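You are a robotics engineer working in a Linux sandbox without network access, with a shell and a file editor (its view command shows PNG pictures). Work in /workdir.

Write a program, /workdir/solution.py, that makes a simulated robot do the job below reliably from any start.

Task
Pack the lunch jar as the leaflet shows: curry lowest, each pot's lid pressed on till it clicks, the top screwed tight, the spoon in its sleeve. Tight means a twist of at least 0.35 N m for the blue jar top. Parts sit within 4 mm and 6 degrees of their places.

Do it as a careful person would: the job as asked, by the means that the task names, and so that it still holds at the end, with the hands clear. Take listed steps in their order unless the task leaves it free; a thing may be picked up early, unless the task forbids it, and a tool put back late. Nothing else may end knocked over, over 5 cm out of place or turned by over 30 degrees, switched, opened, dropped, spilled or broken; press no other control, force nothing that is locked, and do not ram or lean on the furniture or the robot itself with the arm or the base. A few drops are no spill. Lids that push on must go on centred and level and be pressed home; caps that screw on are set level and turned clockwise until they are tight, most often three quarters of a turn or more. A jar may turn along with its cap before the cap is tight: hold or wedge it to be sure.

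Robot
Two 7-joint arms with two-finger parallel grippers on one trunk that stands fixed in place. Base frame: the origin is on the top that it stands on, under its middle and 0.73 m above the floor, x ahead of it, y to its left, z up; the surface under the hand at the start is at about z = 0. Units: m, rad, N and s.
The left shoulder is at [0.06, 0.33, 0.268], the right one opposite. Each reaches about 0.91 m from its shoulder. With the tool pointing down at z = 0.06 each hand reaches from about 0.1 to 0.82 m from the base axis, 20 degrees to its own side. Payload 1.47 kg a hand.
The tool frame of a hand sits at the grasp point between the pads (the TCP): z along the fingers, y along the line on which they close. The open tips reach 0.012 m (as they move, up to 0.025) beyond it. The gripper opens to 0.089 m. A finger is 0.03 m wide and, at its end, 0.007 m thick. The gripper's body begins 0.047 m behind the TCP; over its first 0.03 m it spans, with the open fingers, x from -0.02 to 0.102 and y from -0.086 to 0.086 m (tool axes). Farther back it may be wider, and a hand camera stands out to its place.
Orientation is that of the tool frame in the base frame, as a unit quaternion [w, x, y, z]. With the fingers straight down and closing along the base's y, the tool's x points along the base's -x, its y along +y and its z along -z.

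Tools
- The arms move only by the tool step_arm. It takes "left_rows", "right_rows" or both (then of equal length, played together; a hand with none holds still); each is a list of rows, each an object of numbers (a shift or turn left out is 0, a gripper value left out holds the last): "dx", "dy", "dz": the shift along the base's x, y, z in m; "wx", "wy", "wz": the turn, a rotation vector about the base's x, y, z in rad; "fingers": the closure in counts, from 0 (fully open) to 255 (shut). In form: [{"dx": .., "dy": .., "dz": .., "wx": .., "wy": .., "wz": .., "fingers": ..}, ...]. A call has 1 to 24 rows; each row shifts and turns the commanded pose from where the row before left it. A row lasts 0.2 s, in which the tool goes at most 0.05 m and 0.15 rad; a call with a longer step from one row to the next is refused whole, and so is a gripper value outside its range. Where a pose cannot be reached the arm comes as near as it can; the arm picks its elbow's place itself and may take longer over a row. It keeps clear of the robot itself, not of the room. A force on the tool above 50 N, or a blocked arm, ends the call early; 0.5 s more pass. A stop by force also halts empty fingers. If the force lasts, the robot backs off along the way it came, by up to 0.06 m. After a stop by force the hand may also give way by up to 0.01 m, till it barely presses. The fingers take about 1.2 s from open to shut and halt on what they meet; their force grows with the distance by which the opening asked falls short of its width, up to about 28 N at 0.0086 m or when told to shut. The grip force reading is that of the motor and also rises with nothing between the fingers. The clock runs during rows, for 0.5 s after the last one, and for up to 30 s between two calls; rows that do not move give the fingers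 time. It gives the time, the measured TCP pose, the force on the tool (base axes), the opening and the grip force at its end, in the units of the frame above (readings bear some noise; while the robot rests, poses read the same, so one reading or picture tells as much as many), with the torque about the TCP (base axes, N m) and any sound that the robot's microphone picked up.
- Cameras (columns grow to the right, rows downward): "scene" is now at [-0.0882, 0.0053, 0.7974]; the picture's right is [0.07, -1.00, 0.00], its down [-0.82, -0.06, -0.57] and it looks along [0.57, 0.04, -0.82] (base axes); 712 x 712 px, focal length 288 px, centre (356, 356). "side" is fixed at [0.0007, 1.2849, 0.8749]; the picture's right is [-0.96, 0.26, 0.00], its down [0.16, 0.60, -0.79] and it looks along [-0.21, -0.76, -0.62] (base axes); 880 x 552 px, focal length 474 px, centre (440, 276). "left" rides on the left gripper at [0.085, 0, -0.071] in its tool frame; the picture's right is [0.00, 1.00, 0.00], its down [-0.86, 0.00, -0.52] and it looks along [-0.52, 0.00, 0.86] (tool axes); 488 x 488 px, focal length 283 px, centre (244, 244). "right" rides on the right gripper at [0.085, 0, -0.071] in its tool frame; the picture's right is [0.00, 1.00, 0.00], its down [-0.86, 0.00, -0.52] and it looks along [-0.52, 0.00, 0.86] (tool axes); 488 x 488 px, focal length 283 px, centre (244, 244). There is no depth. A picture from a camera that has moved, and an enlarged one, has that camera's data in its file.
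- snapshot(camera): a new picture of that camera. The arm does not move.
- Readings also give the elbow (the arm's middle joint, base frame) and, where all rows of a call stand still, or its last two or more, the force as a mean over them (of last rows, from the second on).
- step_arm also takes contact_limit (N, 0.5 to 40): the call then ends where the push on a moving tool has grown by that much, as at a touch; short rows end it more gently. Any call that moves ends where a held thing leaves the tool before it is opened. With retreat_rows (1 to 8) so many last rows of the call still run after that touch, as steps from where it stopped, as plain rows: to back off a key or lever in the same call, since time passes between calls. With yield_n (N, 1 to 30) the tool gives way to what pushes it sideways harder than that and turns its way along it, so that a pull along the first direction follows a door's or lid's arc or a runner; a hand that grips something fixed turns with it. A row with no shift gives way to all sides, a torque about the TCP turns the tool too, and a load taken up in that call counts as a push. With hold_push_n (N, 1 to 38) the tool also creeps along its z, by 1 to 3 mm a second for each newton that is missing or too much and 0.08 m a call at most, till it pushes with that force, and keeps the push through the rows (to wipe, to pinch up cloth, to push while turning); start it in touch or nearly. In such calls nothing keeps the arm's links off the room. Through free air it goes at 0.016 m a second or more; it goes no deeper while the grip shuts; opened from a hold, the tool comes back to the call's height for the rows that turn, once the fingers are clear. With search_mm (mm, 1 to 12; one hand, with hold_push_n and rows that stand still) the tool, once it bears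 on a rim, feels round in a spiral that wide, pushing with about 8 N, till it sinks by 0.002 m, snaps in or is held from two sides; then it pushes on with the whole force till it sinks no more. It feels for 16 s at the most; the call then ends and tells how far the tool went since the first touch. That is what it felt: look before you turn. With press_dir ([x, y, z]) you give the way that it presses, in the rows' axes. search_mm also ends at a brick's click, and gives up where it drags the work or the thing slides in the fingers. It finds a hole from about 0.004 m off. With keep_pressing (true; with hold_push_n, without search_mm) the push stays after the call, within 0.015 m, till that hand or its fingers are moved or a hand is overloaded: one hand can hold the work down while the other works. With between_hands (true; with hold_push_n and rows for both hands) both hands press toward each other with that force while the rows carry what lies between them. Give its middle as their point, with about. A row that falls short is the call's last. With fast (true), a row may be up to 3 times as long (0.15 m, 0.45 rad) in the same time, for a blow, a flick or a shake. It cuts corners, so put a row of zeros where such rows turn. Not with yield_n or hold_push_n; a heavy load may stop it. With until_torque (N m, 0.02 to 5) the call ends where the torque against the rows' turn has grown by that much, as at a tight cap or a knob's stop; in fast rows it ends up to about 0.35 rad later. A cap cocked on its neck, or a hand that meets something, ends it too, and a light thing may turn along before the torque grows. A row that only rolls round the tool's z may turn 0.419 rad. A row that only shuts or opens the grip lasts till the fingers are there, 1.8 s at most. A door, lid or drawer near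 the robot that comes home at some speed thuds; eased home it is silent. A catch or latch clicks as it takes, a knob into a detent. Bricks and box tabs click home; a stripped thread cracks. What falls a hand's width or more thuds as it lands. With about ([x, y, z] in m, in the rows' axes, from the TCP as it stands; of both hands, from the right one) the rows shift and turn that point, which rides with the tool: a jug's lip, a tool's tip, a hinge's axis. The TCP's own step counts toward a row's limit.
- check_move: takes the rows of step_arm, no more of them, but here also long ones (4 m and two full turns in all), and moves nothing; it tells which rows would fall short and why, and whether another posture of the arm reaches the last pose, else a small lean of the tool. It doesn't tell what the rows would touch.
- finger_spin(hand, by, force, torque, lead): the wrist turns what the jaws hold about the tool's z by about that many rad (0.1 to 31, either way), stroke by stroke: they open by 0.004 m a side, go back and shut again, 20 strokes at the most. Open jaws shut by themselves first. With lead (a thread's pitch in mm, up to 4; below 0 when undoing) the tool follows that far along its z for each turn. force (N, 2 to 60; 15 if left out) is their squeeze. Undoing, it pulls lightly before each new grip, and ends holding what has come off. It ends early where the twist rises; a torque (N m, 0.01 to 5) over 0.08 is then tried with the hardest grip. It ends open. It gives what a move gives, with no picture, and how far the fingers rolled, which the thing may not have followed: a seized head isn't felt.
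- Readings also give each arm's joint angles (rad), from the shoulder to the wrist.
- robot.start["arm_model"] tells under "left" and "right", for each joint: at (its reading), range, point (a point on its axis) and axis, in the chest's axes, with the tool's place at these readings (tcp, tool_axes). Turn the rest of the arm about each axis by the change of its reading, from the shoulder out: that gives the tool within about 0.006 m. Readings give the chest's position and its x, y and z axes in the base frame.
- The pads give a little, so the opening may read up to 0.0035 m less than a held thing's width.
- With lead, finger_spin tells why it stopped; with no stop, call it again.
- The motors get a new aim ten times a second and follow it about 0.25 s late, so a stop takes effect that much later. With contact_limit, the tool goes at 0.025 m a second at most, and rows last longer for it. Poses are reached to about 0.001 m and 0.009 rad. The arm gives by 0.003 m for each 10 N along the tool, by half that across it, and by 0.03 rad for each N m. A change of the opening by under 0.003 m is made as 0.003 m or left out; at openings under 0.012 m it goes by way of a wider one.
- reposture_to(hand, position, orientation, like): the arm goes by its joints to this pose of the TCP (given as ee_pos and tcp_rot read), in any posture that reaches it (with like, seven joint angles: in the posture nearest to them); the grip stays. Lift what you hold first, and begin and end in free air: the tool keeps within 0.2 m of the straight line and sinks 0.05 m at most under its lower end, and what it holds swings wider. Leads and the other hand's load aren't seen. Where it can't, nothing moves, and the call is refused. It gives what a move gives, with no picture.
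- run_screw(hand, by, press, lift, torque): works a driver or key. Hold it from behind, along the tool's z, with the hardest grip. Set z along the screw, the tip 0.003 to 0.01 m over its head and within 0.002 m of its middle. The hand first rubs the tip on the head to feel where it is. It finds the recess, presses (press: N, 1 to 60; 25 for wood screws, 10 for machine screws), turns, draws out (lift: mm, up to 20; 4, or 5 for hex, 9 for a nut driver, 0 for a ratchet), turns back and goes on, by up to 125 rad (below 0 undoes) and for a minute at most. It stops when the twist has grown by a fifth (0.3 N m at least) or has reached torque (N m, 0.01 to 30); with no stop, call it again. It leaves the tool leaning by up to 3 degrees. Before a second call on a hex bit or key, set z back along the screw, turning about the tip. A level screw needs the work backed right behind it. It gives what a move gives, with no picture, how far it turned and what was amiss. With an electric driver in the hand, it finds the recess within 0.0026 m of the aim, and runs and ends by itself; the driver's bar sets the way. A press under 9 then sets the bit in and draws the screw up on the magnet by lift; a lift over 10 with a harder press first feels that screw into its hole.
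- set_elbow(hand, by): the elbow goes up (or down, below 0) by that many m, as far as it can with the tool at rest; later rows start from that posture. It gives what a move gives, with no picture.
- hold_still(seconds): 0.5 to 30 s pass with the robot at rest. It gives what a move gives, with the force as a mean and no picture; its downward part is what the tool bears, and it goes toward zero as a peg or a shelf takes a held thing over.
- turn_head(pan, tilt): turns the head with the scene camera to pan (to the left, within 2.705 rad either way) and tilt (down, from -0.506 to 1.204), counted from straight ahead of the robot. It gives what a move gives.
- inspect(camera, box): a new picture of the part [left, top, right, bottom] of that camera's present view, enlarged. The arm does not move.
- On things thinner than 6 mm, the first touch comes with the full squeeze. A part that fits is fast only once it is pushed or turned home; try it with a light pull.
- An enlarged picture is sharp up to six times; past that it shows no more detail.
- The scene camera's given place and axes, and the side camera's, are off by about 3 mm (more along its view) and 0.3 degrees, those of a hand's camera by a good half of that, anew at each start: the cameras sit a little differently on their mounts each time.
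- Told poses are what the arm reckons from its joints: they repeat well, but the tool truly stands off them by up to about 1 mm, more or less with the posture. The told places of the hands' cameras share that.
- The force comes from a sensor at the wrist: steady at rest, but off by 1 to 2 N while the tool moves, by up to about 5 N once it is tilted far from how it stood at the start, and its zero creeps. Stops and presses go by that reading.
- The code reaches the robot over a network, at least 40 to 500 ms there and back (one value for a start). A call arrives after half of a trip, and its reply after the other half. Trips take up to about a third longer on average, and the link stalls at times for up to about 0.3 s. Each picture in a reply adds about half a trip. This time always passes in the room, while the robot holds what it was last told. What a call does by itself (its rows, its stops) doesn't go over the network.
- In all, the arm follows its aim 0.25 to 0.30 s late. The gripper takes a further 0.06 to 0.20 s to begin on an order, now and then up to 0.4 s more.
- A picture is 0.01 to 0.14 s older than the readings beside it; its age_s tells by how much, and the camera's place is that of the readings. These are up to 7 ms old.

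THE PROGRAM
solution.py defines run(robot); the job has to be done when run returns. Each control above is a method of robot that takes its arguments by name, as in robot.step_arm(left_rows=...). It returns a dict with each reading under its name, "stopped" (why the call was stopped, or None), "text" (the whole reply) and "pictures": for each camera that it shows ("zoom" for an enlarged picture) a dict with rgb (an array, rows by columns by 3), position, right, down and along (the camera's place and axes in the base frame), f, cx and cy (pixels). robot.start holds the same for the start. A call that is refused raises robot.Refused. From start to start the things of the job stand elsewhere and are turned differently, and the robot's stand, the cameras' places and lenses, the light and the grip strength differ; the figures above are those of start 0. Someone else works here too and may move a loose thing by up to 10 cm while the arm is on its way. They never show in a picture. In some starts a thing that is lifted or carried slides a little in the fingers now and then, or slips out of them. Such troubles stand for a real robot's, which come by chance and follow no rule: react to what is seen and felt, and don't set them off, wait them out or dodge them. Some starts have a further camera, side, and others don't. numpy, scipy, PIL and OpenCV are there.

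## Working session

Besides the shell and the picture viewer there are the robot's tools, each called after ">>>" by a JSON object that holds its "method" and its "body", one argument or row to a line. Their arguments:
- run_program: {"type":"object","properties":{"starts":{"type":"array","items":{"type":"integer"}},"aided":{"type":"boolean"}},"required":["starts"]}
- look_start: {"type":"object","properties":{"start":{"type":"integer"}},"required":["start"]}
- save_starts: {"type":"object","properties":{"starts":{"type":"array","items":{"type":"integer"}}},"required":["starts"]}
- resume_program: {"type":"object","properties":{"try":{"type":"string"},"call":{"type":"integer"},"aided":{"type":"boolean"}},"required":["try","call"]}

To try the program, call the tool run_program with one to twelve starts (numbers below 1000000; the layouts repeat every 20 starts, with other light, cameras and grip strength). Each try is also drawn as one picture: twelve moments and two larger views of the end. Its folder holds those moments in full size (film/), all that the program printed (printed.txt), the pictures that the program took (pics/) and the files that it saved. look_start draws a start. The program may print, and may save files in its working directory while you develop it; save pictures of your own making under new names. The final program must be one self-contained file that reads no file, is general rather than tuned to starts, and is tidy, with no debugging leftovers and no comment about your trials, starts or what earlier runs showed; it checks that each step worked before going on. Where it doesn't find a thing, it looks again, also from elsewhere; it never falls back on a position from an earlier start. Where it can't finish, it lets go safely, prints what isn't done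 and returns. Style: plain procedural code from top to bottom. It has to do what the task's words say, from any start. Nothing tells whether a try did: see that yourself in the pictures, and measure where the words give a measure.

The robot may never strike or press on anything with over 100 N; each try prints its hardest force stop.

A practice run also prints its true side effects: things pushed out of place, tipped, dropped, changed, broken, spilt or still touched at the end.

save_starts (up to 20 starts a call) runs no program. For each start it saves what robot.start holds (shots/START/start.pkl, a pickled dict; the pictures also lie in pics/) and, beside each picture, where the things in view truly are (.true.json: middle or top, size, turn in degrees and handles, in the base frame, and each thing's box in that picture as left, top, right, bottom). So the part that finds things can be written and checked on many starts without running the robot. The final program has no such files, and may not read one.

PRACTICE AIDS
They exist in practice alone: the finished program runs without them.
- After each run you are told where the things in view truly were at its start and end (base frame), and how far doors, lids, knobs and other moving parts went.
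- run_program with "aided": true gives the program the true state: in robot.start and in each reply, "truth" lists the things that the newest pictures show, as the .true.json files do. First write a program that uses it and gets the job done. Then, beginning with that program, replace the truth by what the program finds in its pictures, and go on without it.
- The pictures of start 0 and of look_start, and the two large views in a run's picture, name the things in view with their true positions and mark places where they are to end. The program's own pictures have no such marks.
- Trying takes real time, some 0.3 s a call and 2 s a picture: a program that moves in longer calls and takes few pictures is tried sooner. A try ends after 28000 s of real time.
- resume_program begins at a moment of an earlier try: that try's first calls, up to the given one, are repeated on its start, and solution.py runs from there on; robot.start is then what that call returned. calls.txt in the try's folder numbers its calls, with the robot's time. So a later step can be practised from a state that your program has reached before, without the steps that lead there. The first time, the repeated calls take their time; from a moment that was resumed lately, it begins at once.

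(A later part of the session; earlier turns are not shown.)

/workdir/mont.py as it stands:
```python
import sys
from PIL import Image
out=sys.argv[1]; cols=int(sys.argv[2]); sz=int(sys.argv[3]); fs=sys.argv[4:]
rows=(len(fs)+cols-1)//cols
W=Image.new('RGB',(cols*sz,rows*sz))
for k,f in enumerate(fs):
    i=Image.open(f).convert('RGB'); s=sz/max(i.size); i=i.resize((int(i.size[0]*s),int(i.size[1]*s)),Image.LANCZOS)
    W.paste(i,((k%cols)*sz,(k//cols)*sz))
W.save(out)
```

>>> {"method": "run_program", "body": {
  "starts": [0,102,9,112],
  "aided": true
}}

```text
start 0: the program ran to its end; ended at 21 s after 13 calls; force stops 0; side effects: none; picture: runs/017_start0/film.png
truly, at the start (base frame, m): lunch jar middle [0.265, -0.007, 0.064], turned -90.0 degrees; yellow curry pot middle [0.235, 0.125, 0.032], turned -90.0 degrees; green rice pot middle [0.355, 0.134, 0.03], turned 89.0 degrees; red relish pot middle [0.235, -0.145, 0.025], turned -90.0 degrees; lunch spoon middle [0.365, -0.264, 0.076], turned -90.0 degrees; yellow pot lid middle [0.235, 0.25, 0.019], turned -90.0 degrees; green pot lid middle [0.371, 0.268, 0.019], turned 39.0 degrees; red pot lid middle [0.235, -0.268, 0.019], turned -90.0 degrees; blue jar top middle [0.379, -0.156, 0.039], turned 175.0 degrees; lunch jar leaflet middle [0.567, 0.284, 0.133], turned -92.0 degrees; hand mill leaflet middle [0.577, -0.22, 0.133], turned -90.0 degrees; beech board middle [0.3, 0.0, 0.021], turned -90.0 degrees
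truly, at the end (base frame, m): lunch jar middle [0.265, -0.007, 0.064], turned -90.0 degrees; yellow curry pot middle [0.235, 0.125, 0.032], turned -90.0 degrees; green rice pot middle [0.355, 0.134, 0.03], turned 89.0 degrees; red relish pot middle [0.235, -0.145, 0.025], turned -90.0 degrees; lunch spoon middle [0.365, -0.264, 0.076], turned -90.0 degrees; yellow pot lid middle [0.235, 0.25, 0.019], turned -90.0 degrees; green pot lid middle [0.371, 0.268, 0.019], turned 39.0 degrees; red pot lid middle [0.235, -0.268, 0.019], turned -90.0 degrees; blue jar top middle [0.379, -0.156, 0.039], turned 175.0 degrees; hand mill leaflet middle [0.577, -0.22, 0.133], turned -90.0 degrees; beech board middle [0.3, 0.0, 0.021], turned -90.0 degrees
TROUBLE not found: jar

start 102: the program ran to its end; ended at 18 s after 13 calls; force stops 0; side effects: none; picture: runs/017_start102/film.png
truly, at the start (base frame, m): lunch jar middle [0.315, 0.043, 0.064], turned -90.0 degrees; yellow curry pot middle [0.285, 0.175, 0.032], turned -90.0 degrees; green rice pot middle [0.442, 0.078, 0.03], turned -24.0 degrees; red relish pot middle [0.285, -0.095, 0.025], turned -90.0 degrees; lunch spoon middle [0.415, -0.214, 0.076], turned -90.0 degrees; yellow pot lid middle [0.23, 0.286, 0.019], turned -170.0 degrees; green pot lid middle [0.457, 0.282, 0.019], turned 90.0 degrees; red pot lid middle [0.207, -0.223, 0.016], turned -79.0 degrees; blue jar top middle [0.439, -0.121, 0.039], turned -171.0 degrees; lunch jar leaflet middle [0.629, 0.314, 0.133], turned -90.0 degrees; beech board middle [0.35, 0.05, 0.021], turned -90.0 degrees; hand mill leaflet middle [0.627, -0.17, 0.133], turned -90.0 degrees
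truly, at the end (base frame, m): lunch jar middle [0.315, 0.043, 0.064], turned -90.0 degrees; yellow curry pot middle [0.285, 0.175, 0.032], turned -90.0 degrees; green rice pot middle [0.442, 0.078, 0.03], turned -24.0 degrees; red relish pot middle [0.285, -0.095, 0.025], turned -90.0 degrees; lunch spoon middle [0.415, -0.214, 0.076], turned -90.0 degrees; yellow pot lid middle [0.23, 0.286, 0.019], turned -170.0 degrees; green pot lid middle [0.457, 0.282, 0.019], turned 90.0 degrees; red pot lid middle [0.207, -0.223, 0.016], turned -79.0 degrees; blue jar top middle [0.439, -0.121, 0.039], turned -171.0 degrees; hand mill leaflet middle [0.627, -0.17, 0.133], turned -90.0 degrees; beech board middle [0.35, 0.05, 0.021], turned -90.0 degrees
TROUBLE not found: jar

start 9: the program ran to its end; ended at 20 s after 13 calls; force stops 0; side effects: none; picture: runs/017_start9/film.png
truly, at the start (base frame, m): lunch jar middle [0.265, 0.093, 0.064], turned -90.0 degrees; yellow curry pot middle [0.235, 0.225, 0.032], turned -90.0 degrees; green rice pot middle [0.4, 0.202, 0.03], turned -145.0 degrees; red relish pot middle [0.235, -0.045, 0.025], turned -90.0 degrees; lunch spoon middle [0.365, -0.164, 0.076], turned -90.0 degrees; yellow pot lid middle [0.201, 0.408, 0.019], turned -54.0 degrees; green pot lid middle [0.341, 0.417, 0.019], turned -61.0 degrees; red pot lid middle [0.272, -0.182, 0.019], turned -69.0 degrees; blue jar top middle [0.365, -0.045, 0.039], turned -90.0 degrees; hand mill leaflet middle [0.577, -0.12, 0.133], turned -90.0 degrees; beech board middle [0.3, 0.1, 0.021], turned -90.0 degrees; teal t-shirt middle [0.121, 0.84, 0.022], its own corners (two of the hem, then the upper outer ends) [[0.071, 0.817, 0.003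], [0.125, 0.846, 0.002], [0.154, 0.778, 0.001], [0.078, 0.955, 0.002]], the middle of its top edge [0.167, 0.875, 0.002], 22% lying open
truly, at the end (base frame, m): lunch jar middle [0.265, 0.093, 0.064], turned -90.0 degrees; yellow curry pot middle [0.235, 0.225, 0.032], turned -90.0 degrees; green rice pot middle [0.4, 0.202, 0.03], turned -145.0 degrees; red relish pot middle [0.235, -0.045, 0.025], turned -90.0 degrees; lunch spoon middle [0.365, -0.164, 0.076], turned -90.0 degrees; yellow pot lid middle [0.201, 0.408, 0.019], turned -54.0 degrees; green pot lid middle [0.341, 0.417, 0.019], turned -61.0 degrees; red pot lid middle [0.272, -0.182, 0.019], turned -69.0 degrees; blue jar top middle [0.365, -0.045, 0.039], turned -90.0 degrees; hand mill leaflet middle [0.577, -0.12, 0.133], turned -90.0 degrees; beech board middle [0.3, 0.1, 0.021], turned -90.0 degrees
TROUBLE not found: yellow lid

start 112: the program ran to its end; ended at 23 s after 13 calls; force stops 0; side effects: none; picture: runs/017_start112/film.png
truly, at the start (base frame, m): lunch jar middle [0.364, -0.011, 0.064], turned 179.0 degrees; yellow curry pot middle [0.235, 0.125, 0.032], turned -90.0 degrees; green rice pot middle [0.362, 0.163, 0.03], turned -13.0 degrees; red relish pot middle [0.235, -0.145, 0.025], turned -90.0 degrees; lunch spoon middle [0.365, -0.264, 0.076], turned -90.0 degrees; yellow pot lid middle [0.21, 0.308, 0.019], turned 48.0 degrees; green pot lid middle [0.369, 0.292, 0.019], turned 67.0 degrees; red pot lid middle [0.255, -0.315, 0.019], turned 75.0 degrees; blue jar top middle [0.367, -0.168, 0.039], turned -90.0 degrees; hand mill leaflet middle [0.577, -0.22, 0.133], turned -90.0 degrees; beech board middle [0.3, 0.0, 0.021],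 turned -90.0 degrees; lunch jar leaflet middle [0.564, 0.288, 0.133], turned -88.0 degrees
truly, at the end (base frame, m): lunch jar middle [0.364, -0.011, 0.064], turned 179.0 degrees; yellow curry pot middle [0.235, 0.125, 0.032], turned -90.0 degrees; green rice pot middle [0.362, 0.163, 0.03], turned -13.0 degrees; red relish pot middle [0.235, -0.145, 0.025], turned -90.0 degrees; lunch spoon middle [0.365, -0.264, 0.076], turned -90.0 degrees; yellow pot lid middle [0.21, 0.308, 0.019], turned 48.0 degrees; green pot lid middle [0.369, 0.292, 0.019], turned 67.0 degrees; red pot lid middle [0.255, -0.315, 0.019], turned 75.0 degrees; blue jar top middle [0.367, -0.168, 0.039], turned -90.0 degrees; hand mill leaflet middle [0.577, -0.22, 0.133], turned -90.0 degrees; beech board middle [0.3, 0.0, 0.021], turned -90.0 degrees
TROUBLE not found: yellow lid
```

```bash
cd /workdir && grep -h "jar\|yellow lid" runs/017_start{0,9,112}/log.txt | cut -c1-150; python mont.py pics/m.png 4 440 runs/017_start9/pics/0{0[5-9],1?}_{zoom,left,right}.png runs/017_start112/pics/0{0[5-9],1?}_{zoom,left,right}.png 2>&1 | tail -1; ls runs/017_start9/pics/*.png
```

```text
5 7s found jar [ 0.3314 -0.14    0.012 ] yaw 0.0 tilt 0.0 score 0.34 | err [  66.4 -140.     0. ] true yaw -90 tilt 0
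5 7s found yellow lid [0.2325 0.2519 0.012 ] yaw -89.6 tilt 1.0 score 1.04 bar 1.34 | err [-2.6  1.8 -0. ] true yaw -90 tilt 0
8 13s found jar [ 0.2644 -0.0016  0.012 ] yaw 0.0 tilt 0.0 score 0.33 | err [-0.6 -1.6  0. ] true yaw -90 tilt 0
12 20s found jar [0.2646 0.0008 0.012 ] yaw 0.0 tilt 0.0 score 0.08 | err [-0.4  0.8  0. ] true yaw -90 tilt 0
5 9s found jar [ 0.3239 -0.0408  0.012 ] yaw 0.0 tilt 0.0 score 0.32 | err [  58.9 -140.8    0. ] true yaw -90 tilt 0
5 9s found yellow lid [0.2551 0.2337 0.012 ] yaw -61.8 tilt 17.1 score 0.53 bar 0.17 | err [  52.2 -175.2   -0.3] true yaw -54 tilt 0
8 14s found jar [0.2647 0.0991 0.012 ] yaw 0.0 tilt 0.0 score 0.48 | err [-0.3 -0.9  0. ] true yaw -90 tilt 0
8 14s found yellow lid [0.1538 0.236  0.012 ] yaw 61.0 tilt 20.6 score 0.07 bar 0.17 | err [ -49.3 -170.7   -0.4] true yaw -54 tilt 0
12 20s found yellow lid [ 0.3717 -0.2124  0.012 ] yaw 38.8 tilt 21.1 score 0.00 bar 0.12 | err [ 172.7 -618.9   -0.5] true yaw -54 tilt 0
5 6s found jar [ 0.365  -0.0102  0.012 ] yaw 0.0 tilt 0.0 score 0.53 | err [-6.   0.9  0. ] true yaw 179 tilt 0
5 6s found yellow lid [0.2043 0.3082 0.012 ] yaw 47.8 tilt 1.9 score 0.69 bar 1.07 | err [-5.9  0.  -0. ] true yaw 48 tilt 0
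8 14s found yellow lid [0.2114 0.3077 0.012 ] yaw 48.0 tilt 0.3 score 0.07 bar 1.12 | err [ 1.3 -0.3 -0. ] true yaw 48 tilt 0
12 21s found yellow lid [ 0.382  -0.2611  0.012 ] yaw 18.6 tilt 24.8 score 0.00 bar 0.18 | err [ 171.2 -566.3   -0.6] true yaw 48 tilt 0
FileNotFoundError: [Errno 2] No such file or directory: 'runs/017_start9/pics/00[5-9]_right.png'
runs/017_start9/pics/000_left.png
runs/017_start9/pics/000_right.png
runs/017_start9/pics/000_scene.png
runs/017_start9/pics/000_side.png
runs/017_start9/pics/005_scene.png
runs/017_start9/pics/006_zoom.png
runs/017_start9/pics/009_left.png
runs/017_start9/pics/014_right.png
runs/017_start9/pics/015_scene.png
```

```bash
cd /workdir && python mont.py pics/m.png 4 440 runs/017_start9/pics/{006_zoom,009_left,014_right}.png runs/017_start112/pics/009_left.png
```

```text
Traceback (most recent call last):
  File "/workdir/mont.py", line 7, in <module>
    i=Image.open(f).convert('RGB'); s=sz/max(i.size); i=i.resize((int(i.size[0]*s),int(i.size[1]*s)),Image.LANCZOS)
      ~~~~~~~~~~^^^
FileNotFoundError: [Errno 2] No such file or directory: 'runs/017_start112/pics/009_left.png'
```

View /workdir/pics/m.png

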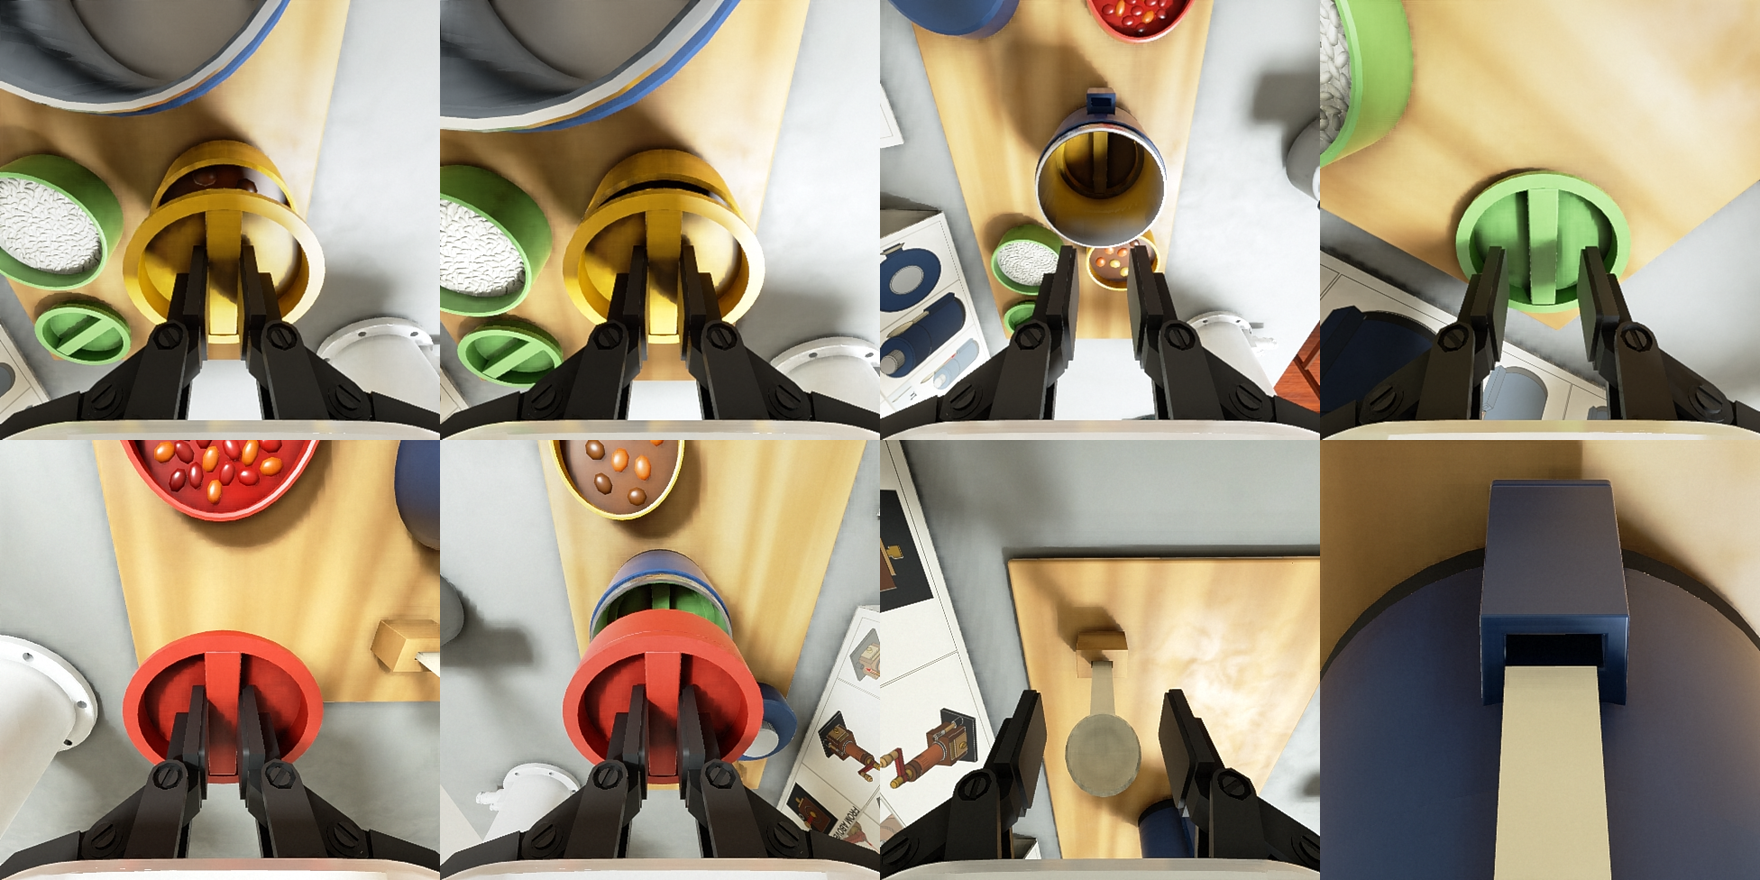

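```bash
cd /workdir && ls && cat build.sh && wc -l src/*.py && cat src/a_head.py src/b_arm.py
```

```text
build.sh
data.py
dev.py
lib0.py
mont.py
pics
runs
shots
show.py
solution.py
src
start0
t1.py
t2.py
t3.py
t_plan.py
t_plan2.py
vt.py
#!/bin/bash
# build.sh [final]
cd /workdir
if [ "$1" = final ]; then cat src/[a-g]_*.py | grep -v '#D$' > solution.py; else cat src/[a-g]_*.py src/z_debug.py > solution.py; fi
python -c "import solution" && wc -l solution.py
   57 src/a_head.py
  189 src/b_arm.py
  116 src/c_move.py
  215 src/d_see.py
  160 src/e_look.py
  374 src/f_act.py
   53 src/run_collect.py
   35 src/z_debug.py
 1199 total
"""Pack the lunch jar as its leaflet shows.

Each lid is taken by its bar, set into its pot and pressed till it clicks; the
pot is then carried into the jar by that bar (curry, rice, relish).  The top is
screwed on against the wrist's torque reading and the spoon goes in the sleeve.
Things are found with the head camera and measured with the hand cameras.
"""
import cv2
import numpy as np
from scipy.spatial.transform import Rotation

ORDER = ("yellow", "green", "red")   # curry, rice, relish
ROUND_THINGS = ("jar", "top", "green lid", "red lid", "yellow lid", "green pot", "red pot", "yellow pot")

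# Sizes of the parts, in metres.
BOARD_TOP, BOARD_SIZE = 0.012, (0.26, 0.66)
LID_R, RECESS_R, BAR_WIDTH = 0.045, 0.0383, 0.014
LID_HEIGHT, FLANGE, RECESS_DEPTH = 0.014, 0.004, 0.011
POT_R, POT_INNER_R = 0.045, 0.0418
POT_HEIGHT = {"yellow": 0.040, "green": 0.036, "red": 0.026}
JAR_R, NECK_R, MOUTH_R = 0.052, 0.049, 0.047
JAR_HEIGHT, JAR_SHOULDER, JAR_FLOOR = 0.104, 0.091, 0.008
TOP_R, TOP_SHOULDER, TOP_DISC, TOP_HEIGHT = 0.053, 0.033, 0.036, 0.053
KNOB_R, TOP_START, TOP_SEAT = 0.024, 0.100, 0.0925
SLEEVE_HEIGHT, SLEEVE_FOOT, SLEEVE_FLOOR = 0.064, 0.005, 0.012
SLEEVE_R, SLEEVE_WIDTH = 0.0645, 0.022
SLOT_R, SLOT_WIDTH, SLOT_DEPTH = 0.058, 0.016, 0.006
SPOON_LENGTH, HANDLE_WIDTH, HANDLE_THICKNESS = 0.128, 0.014, 0.003
BOWL_WIDTH, BOWL_LENGTH, BOWL_RIM = 0.034, 0.046, 0.0025
STAND_HEIGHT, STAND_ON_BOARD = 0.030, np.array([0.065, -0.265, BOARD_TOP])
TIGHTENING = 0.55   # N m, well over the 0.35 that counts as tight

# How colour changes across an edge, as a step in the logarithms of red, green and blue.
BRIGHT, ANY = np.array([0.58, 0.58, 0.58]), np.zeros(3)
HUE = {"yellow": np.array([0.5, 0.7, -0.5]), "green": np.array([-0.4, 0.85, 0.0]),
       "red": np.array([0.7, -0.5, -0.4]), "blue": np.array([-0.7, 0.0, 0.7]), "wood": np.array([0.7, 0.0, -0.7])}
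COLOUR_RANGE = {   # hue in degrees with its spread, least and most saturation
    "yellow": (47, 13, 0.72, 1.0), "green": (105, 42, 0.25, 1.0), "red": (0, 16, 0.45, 1.0),
    "blue": (222, 30, 0.25, 1.0), "wood": (33, 13, 0.33, 0.8)}
TABLE = ((0.08, -0.56), (0.62, 0.62))   # the part of the table that is searched

# The robot.
HANDS = ("left", "right")
SIDE = {"left": 1.0, "right": -1.0}
FULL_OPENING = 0.0888
TIP_REACH = 0.024
FINGER = [(0.015, 0.0, TIP_REACH), (0.015, 0.008, TIP_REACH), (0.018, 0.0, -0.012), (0.018, 0.018, -0.012),
          (0.02, 0.0, -0.047), (0.02, 0.055, -0.047)]   # half width, way out from the pad, z
ELBOW_ROOM = {"left": 0.34, "right": 0.14}   # the right arm has a wall beside it
UP = np.array([0.0, 0.0, 1.0])
X, Y, Z, ROLL, PITCH, YAW = np.eye(6)
FLIP = np.diag([1.0, -1.0, -1.0])

readings = {}     # the robot's latest readings
arms = {}         # each arm's model, its camera's mounting error and what it holds
world = {}        # where each thing that is not held was last seen: the middle of its foot, and its axes
resting_on = {}   # for each thing that has been put in its place, what it is in or on


# ---------------------------------------------------------------- geometry

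def turn(rotvec):
    return Rotation.from_rotvec(rotvec).as_matrix()


def rotvec_of(matrix):
    return Rotation.from_matrix(matrix).as_rotvec()


def heading(yaw):
    return np.array([np.cos(yaw), np.sin(yaw), 0.0])


def yaw_of(axes):
    return float(np.arctan2(axes[1, 0], axes[0, 0]))


def tilt_of(axes):
    """Angle between a frame's z and the vertical, up or down."""
    return float(np.arccos(min(1.0, abs(axes[2, 2]))))


def wrap(angle):
    return (angle + np.pi) % (2 * np.pi) - np.pi


def pointing_down(yaw):
    """Tool axes with the fingers down and the camera on the side given by yaw."""
    return turn(UP * yaw) @ FLIP


def at_height(point, z):
    return np.array([point[0], point[1], z])


def apart(a, b):
    return float(np.hypot(a[0] - b[0], a[1] - b[1]))


# ---------------------------------------------------------------- arm model and planning

def load_arms(start):
    chest = np.array(start["chest position"])
    for hand in HANDS:
        model = start["arm_model"][hand]
        axes = np.array(model["axis"])
        arms[hand] = {"at": np.array(model["at"]), "range": np.array(model["range"]),
                      "point": np.array(model["point"]) + chest, "tcp": np.array(model["tcp"]) + chest,
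                      "axis": axes / np.linalg.norm(axes, axis=1, keepdims=True),
                      "tool": np.array(model["tool_axes"]).T, "lens error": np.zeros(3), "load": None}


def chain(hand, joints):
    """TCP, tool axes, joint points and joint axes for each row of joint angles."""
    arm = arms[hand]
    rot, shift = np.tile(np.eye(3), (len(joints), 1, 1)), np.zeros((len(joints), 3))
    points, axes = [], []
    for point, axis, angle in zip(arm["point"], arm["axis"], (joints - arm["at"]).T):
        points.append(rot @ point + shift)
        axes.append(rot @ axis)
        skew = np.cross(np.eye(3), axis)
        rot = rot @ (np.eye(3) + np.sin(angle)[:, None, None] * skew
                     + (1 - np.cos(angle))[:, None, None] * (skew @ skew))
        shift = points[-1] - rot @ point
    return rot @ arm["tcp"] + shift, rot @ arm["tool"], np.stack(points, 1), np.stack(axes, 1)


def converge(hand, joints, position, axes, steps, locked=None):
    """Least-motion inverse kinematics, the way the arm itself follows rows."""
    for _ in range(steps):
        tcp, tool, points, joint_axes = chain(hand, joints)
        jacobian = np.concatenate([np.cross(joint_axes, tcp[:, None] - points), 0.3 * joint_axes], 2)
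        if locked is not None:
            jacobian[:, locked] = 0
        error = np.hstack([position - tcp, 0.15 * np.cross(tool, axes, axis=-2).sum(-1)])
        gram = jacobian.transpose(0, 2, 1) @ jacobian + 1e-5 * np.eye(6)
        change = (jacobian @ np.linalg.solve(gram, error[..., None]))[..., 0]
        joints = joints + change / np.maximum(1, np.abs(change).max(1, keepdims=True) / 0.4)
    return joints, np.linalg.norm(error, axis=1) < 0.001


def postures(hand, position, axes):
    """Joint angles that give a pose, over the swing of the elbow."""
    arm = arms[hand]
    reach = position - arm["point"][0]
    joints = np.tile([0.0, -0.4, 0.0, 2.3, 0.0, 1.3, 0.0], (15, 1))
    joints[:, 2] = np.linspace(-1.4, 1.4, 15)
    for joint in (0, 6):
        tcp, tool, _, joint_axes = chain(hand, joints)
        now, wanted = (tcp - arm["point"][0], reach) if joint == 0 else (tool[:, :, 0], axes[:, 0])
        yaw = np.arctan2(wanted[1], wanted[0]) - np.arctan2(now[:, 1], now[:, 0])
        joints[:, joint] += wrap(yaw) * np.sign(joint_axes[:, joint, 2])
    joints, reached = converge(hand, joints, position, axes, 25, locked=2)
    return wrap(joints[reached] - arm["range"].mean(1)) + arm["range"].mean(1)


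def cylinders_of(name):
    """A thing as upright cylinders: the middle of each one's top, from the thing's foot, and its radius."""
    colour, _, kind = name.rpartition(" ")
    return {"lid": [(UP * LID_HEIGHT, LID_R)], "pot": [(UP * POT_HEIGHT.get(colour, 0), POT_R)],
            "top": [(UP * TOP_DISC, TOP_R), (UP * TOP_HEIGHT, KNOB_R)],
            "jar": [(UP * JAR_HEIGHT, JAR_R), (np.array([SLOT_R, 0, SLEEVE_HEIGHT]), SLEEVE_WIDTH / 2)],
            "spoon": [(UP * SPOON_LENGTH, BOWL_WIDTH / 2)], "board": []}[kind]


def obstacles(away_from=None):
    """Upright cylinders (x, y, radius, top) for the robot's own stands and the things, but for those at a place."""
    found = [(0.0, 0.0, 0.06, 0.8), (0.05, 0.0, 0.045, 0.12)]
    found += [(*arms[hand]["point"][0][:2], 0.07, 0.34) for hand in HANDS]
    for name, thing in world.items():
        if away_from is None or apart(thing["position"], away_from) > 0.03:
            for top, radius in cylinders_of(name):
                x, y, z = thing["position"] + thing["axes"] @ top
                found.append((x, y, radius, z))
    return np.array(found)


def hand_points(opening, load=None):
    """Points on the outside of a hand and of its load, in tool axes."""
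    half = opening / 2
    corners = [(0.015, half + 0.008, TIP_REACH), (0.015, half + 0.016, -0.005),
               (0.018, half + 0.042, -0.035), (0.04, 0.06, -0.05), (0.045, 0.045, -0.16),
               (0.06, 0.025, -0.09), (0.045, 0.045, -0.26)]
    points = [(sx * x, sy * y, z) for x, y, z in corners for sx in (-1, 1) for sy in (-1, 1)]
    points += [(x, y, z) for x in (0.07, 0.102) for y in (-0.02, 0.02) for z in (-0.055, -0.095)]
    return np.vstack([points, load_points(load)]) if load else np.array(points)


def load_points(load):
    """Points round the top and the foot of a held thing, with the pot that hangs on a closed lid, in tool axes."""
    top, radius = cylinders_of(load["name"])[0]
    foot = LID_HEIGHT - FLANGE - POT_HEIGHT[load["name"].split()[0]] if load["with pot"] else 0.0
    rim = np.array([radius * heading(a) for a in np.linspace(0, 2 * np.pi, 16, endpoint=False)])
    return load["position"] + np.vstack([rim + top, rim + UP * foot]) @ load["axes"].T


def clearance(points, cylinders):
    """Least distance from each set of points to the cylinders and to the leaflets behind the board."""
    radial = np.linalg.norm(points[..., None, :2] - cylinders[:, :2], axis=-1) - cylinders[:, 2]
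    above = points[..., None, 2] - cylinders[:, 3]
    gap = np.where((radial > 0) & (above > 0), np.hypot(radial, above), np.maximum(radial, above)).min(-1)
    foot = world["board"]["back"] if "board" in world else np.inf
    slope = 0.87 * (foot - points[..., 0]) + 0.5 * points[..., 2]
    return np.minimum(gap, np.maximum(slope, points[..., 2] - 0.28)).min(-1)


def posture_cost(hand, joints, shape, cylinders, gap=0.004):
    """How awkward each posture is; infinite where it is out of range or nearer than gap to something."""
    arm = arms[hand]
    tcp, tool, points, _ = chain(hand, joints)
    margin = np.minimum(joints - arm["range"][:, 0], arm["range"][:, 1] - joints)
    links = np.concatenate([points[:, 2:5], points[:, 3:4] + (points[:, 4:5] - points[:, 3:4])
                            * np.array([0.25, 0.5, 0.75])[:, None]], 1)
    outboard = (SIDE[hand] * (links[..., 1] - arm["point"][0][1])).max(1) - ELBOW_ROOM[hand]
    to_head = np.linalg.norm(links[..., :2] - [-0.02, 0.0], axis=-1).min(1)
    room = clearance(tcp[:, None] + shape @ tool.transpose(0, 2, 1), cylinders)
    cost = (0.5 * joints[:, 2] ** 2 + 0.02 * joints[:, 6] ** 2 + 2 * np.maximum(0, 1 - margin / 0.3).sum(1)
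            + 3 * np.maximum(0, 1 + outboard / 0.07) + 3 * np.maximum(0, 1 - (to_head - 0.1) / 0.08)
            + 4 * np.maximum(0, 1 - room / 0.03) + 3 * np.maximum(0, 1 - joints[:, 3] / 1.0))
    allowed = ((margin.min(1) > 0.04) & (outboard < 0) & (to_head > 0.1) & (links[..., 2].min(1) > 0.13)
               & (joints[:, 3] > 0.55) & (room > gap))
    return np.where(allowed, cost, np.inf)


def plan(hand, position, axes, shape, target=None):
    """The best posture for a tool pose, with its cost; what stands at the target may be touched."""
    joints = postures(hand, position, axes)
    cost = posture_cost(hand, joints, shape, obstacles(target)) if len(joints) else np.array([np.inf])
    best = int(np.argmin(cost))
    return {"hand": hand, "position": position, "axes": axes, "shape": shape,
            "cost": float(cost[best]), "joints": joints[best] if np.isfinite(cost[best]) else None}


def choose(options, shape, target, purpose):
    """The best plan among tool poses given as (hand, position, axes, extra cost)."""
    plans = [plan(hand, position, axes, shape, target) for hand, position, axes, _ in options]
    costs = []
    for each, (hand, position, _, extra) in zip(plans, options):
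        across = max(0.0, -SIDE[hand] * position[1] - 0.05)
        way = np.abs(each["joints"] - readings[hand + "_joint angles"]).sum() if np.isfinite(each["cost"]) else 0
        costs.append(each["cost"] + extra + 10 * across + 0.1 * way)
    if not np.isfinite(min(costs)):
        raise RuntimeError(f"no hand has room {purpose}")
    best = plans[int(np.argmin(costs))]
    dbg("plan", purpose, best["hand"], round(min(costs), 1), best["joints"].round(2), "tilt %.0f" % np.degrees(tilt_of(best["axes"])))  #D
    return best
```

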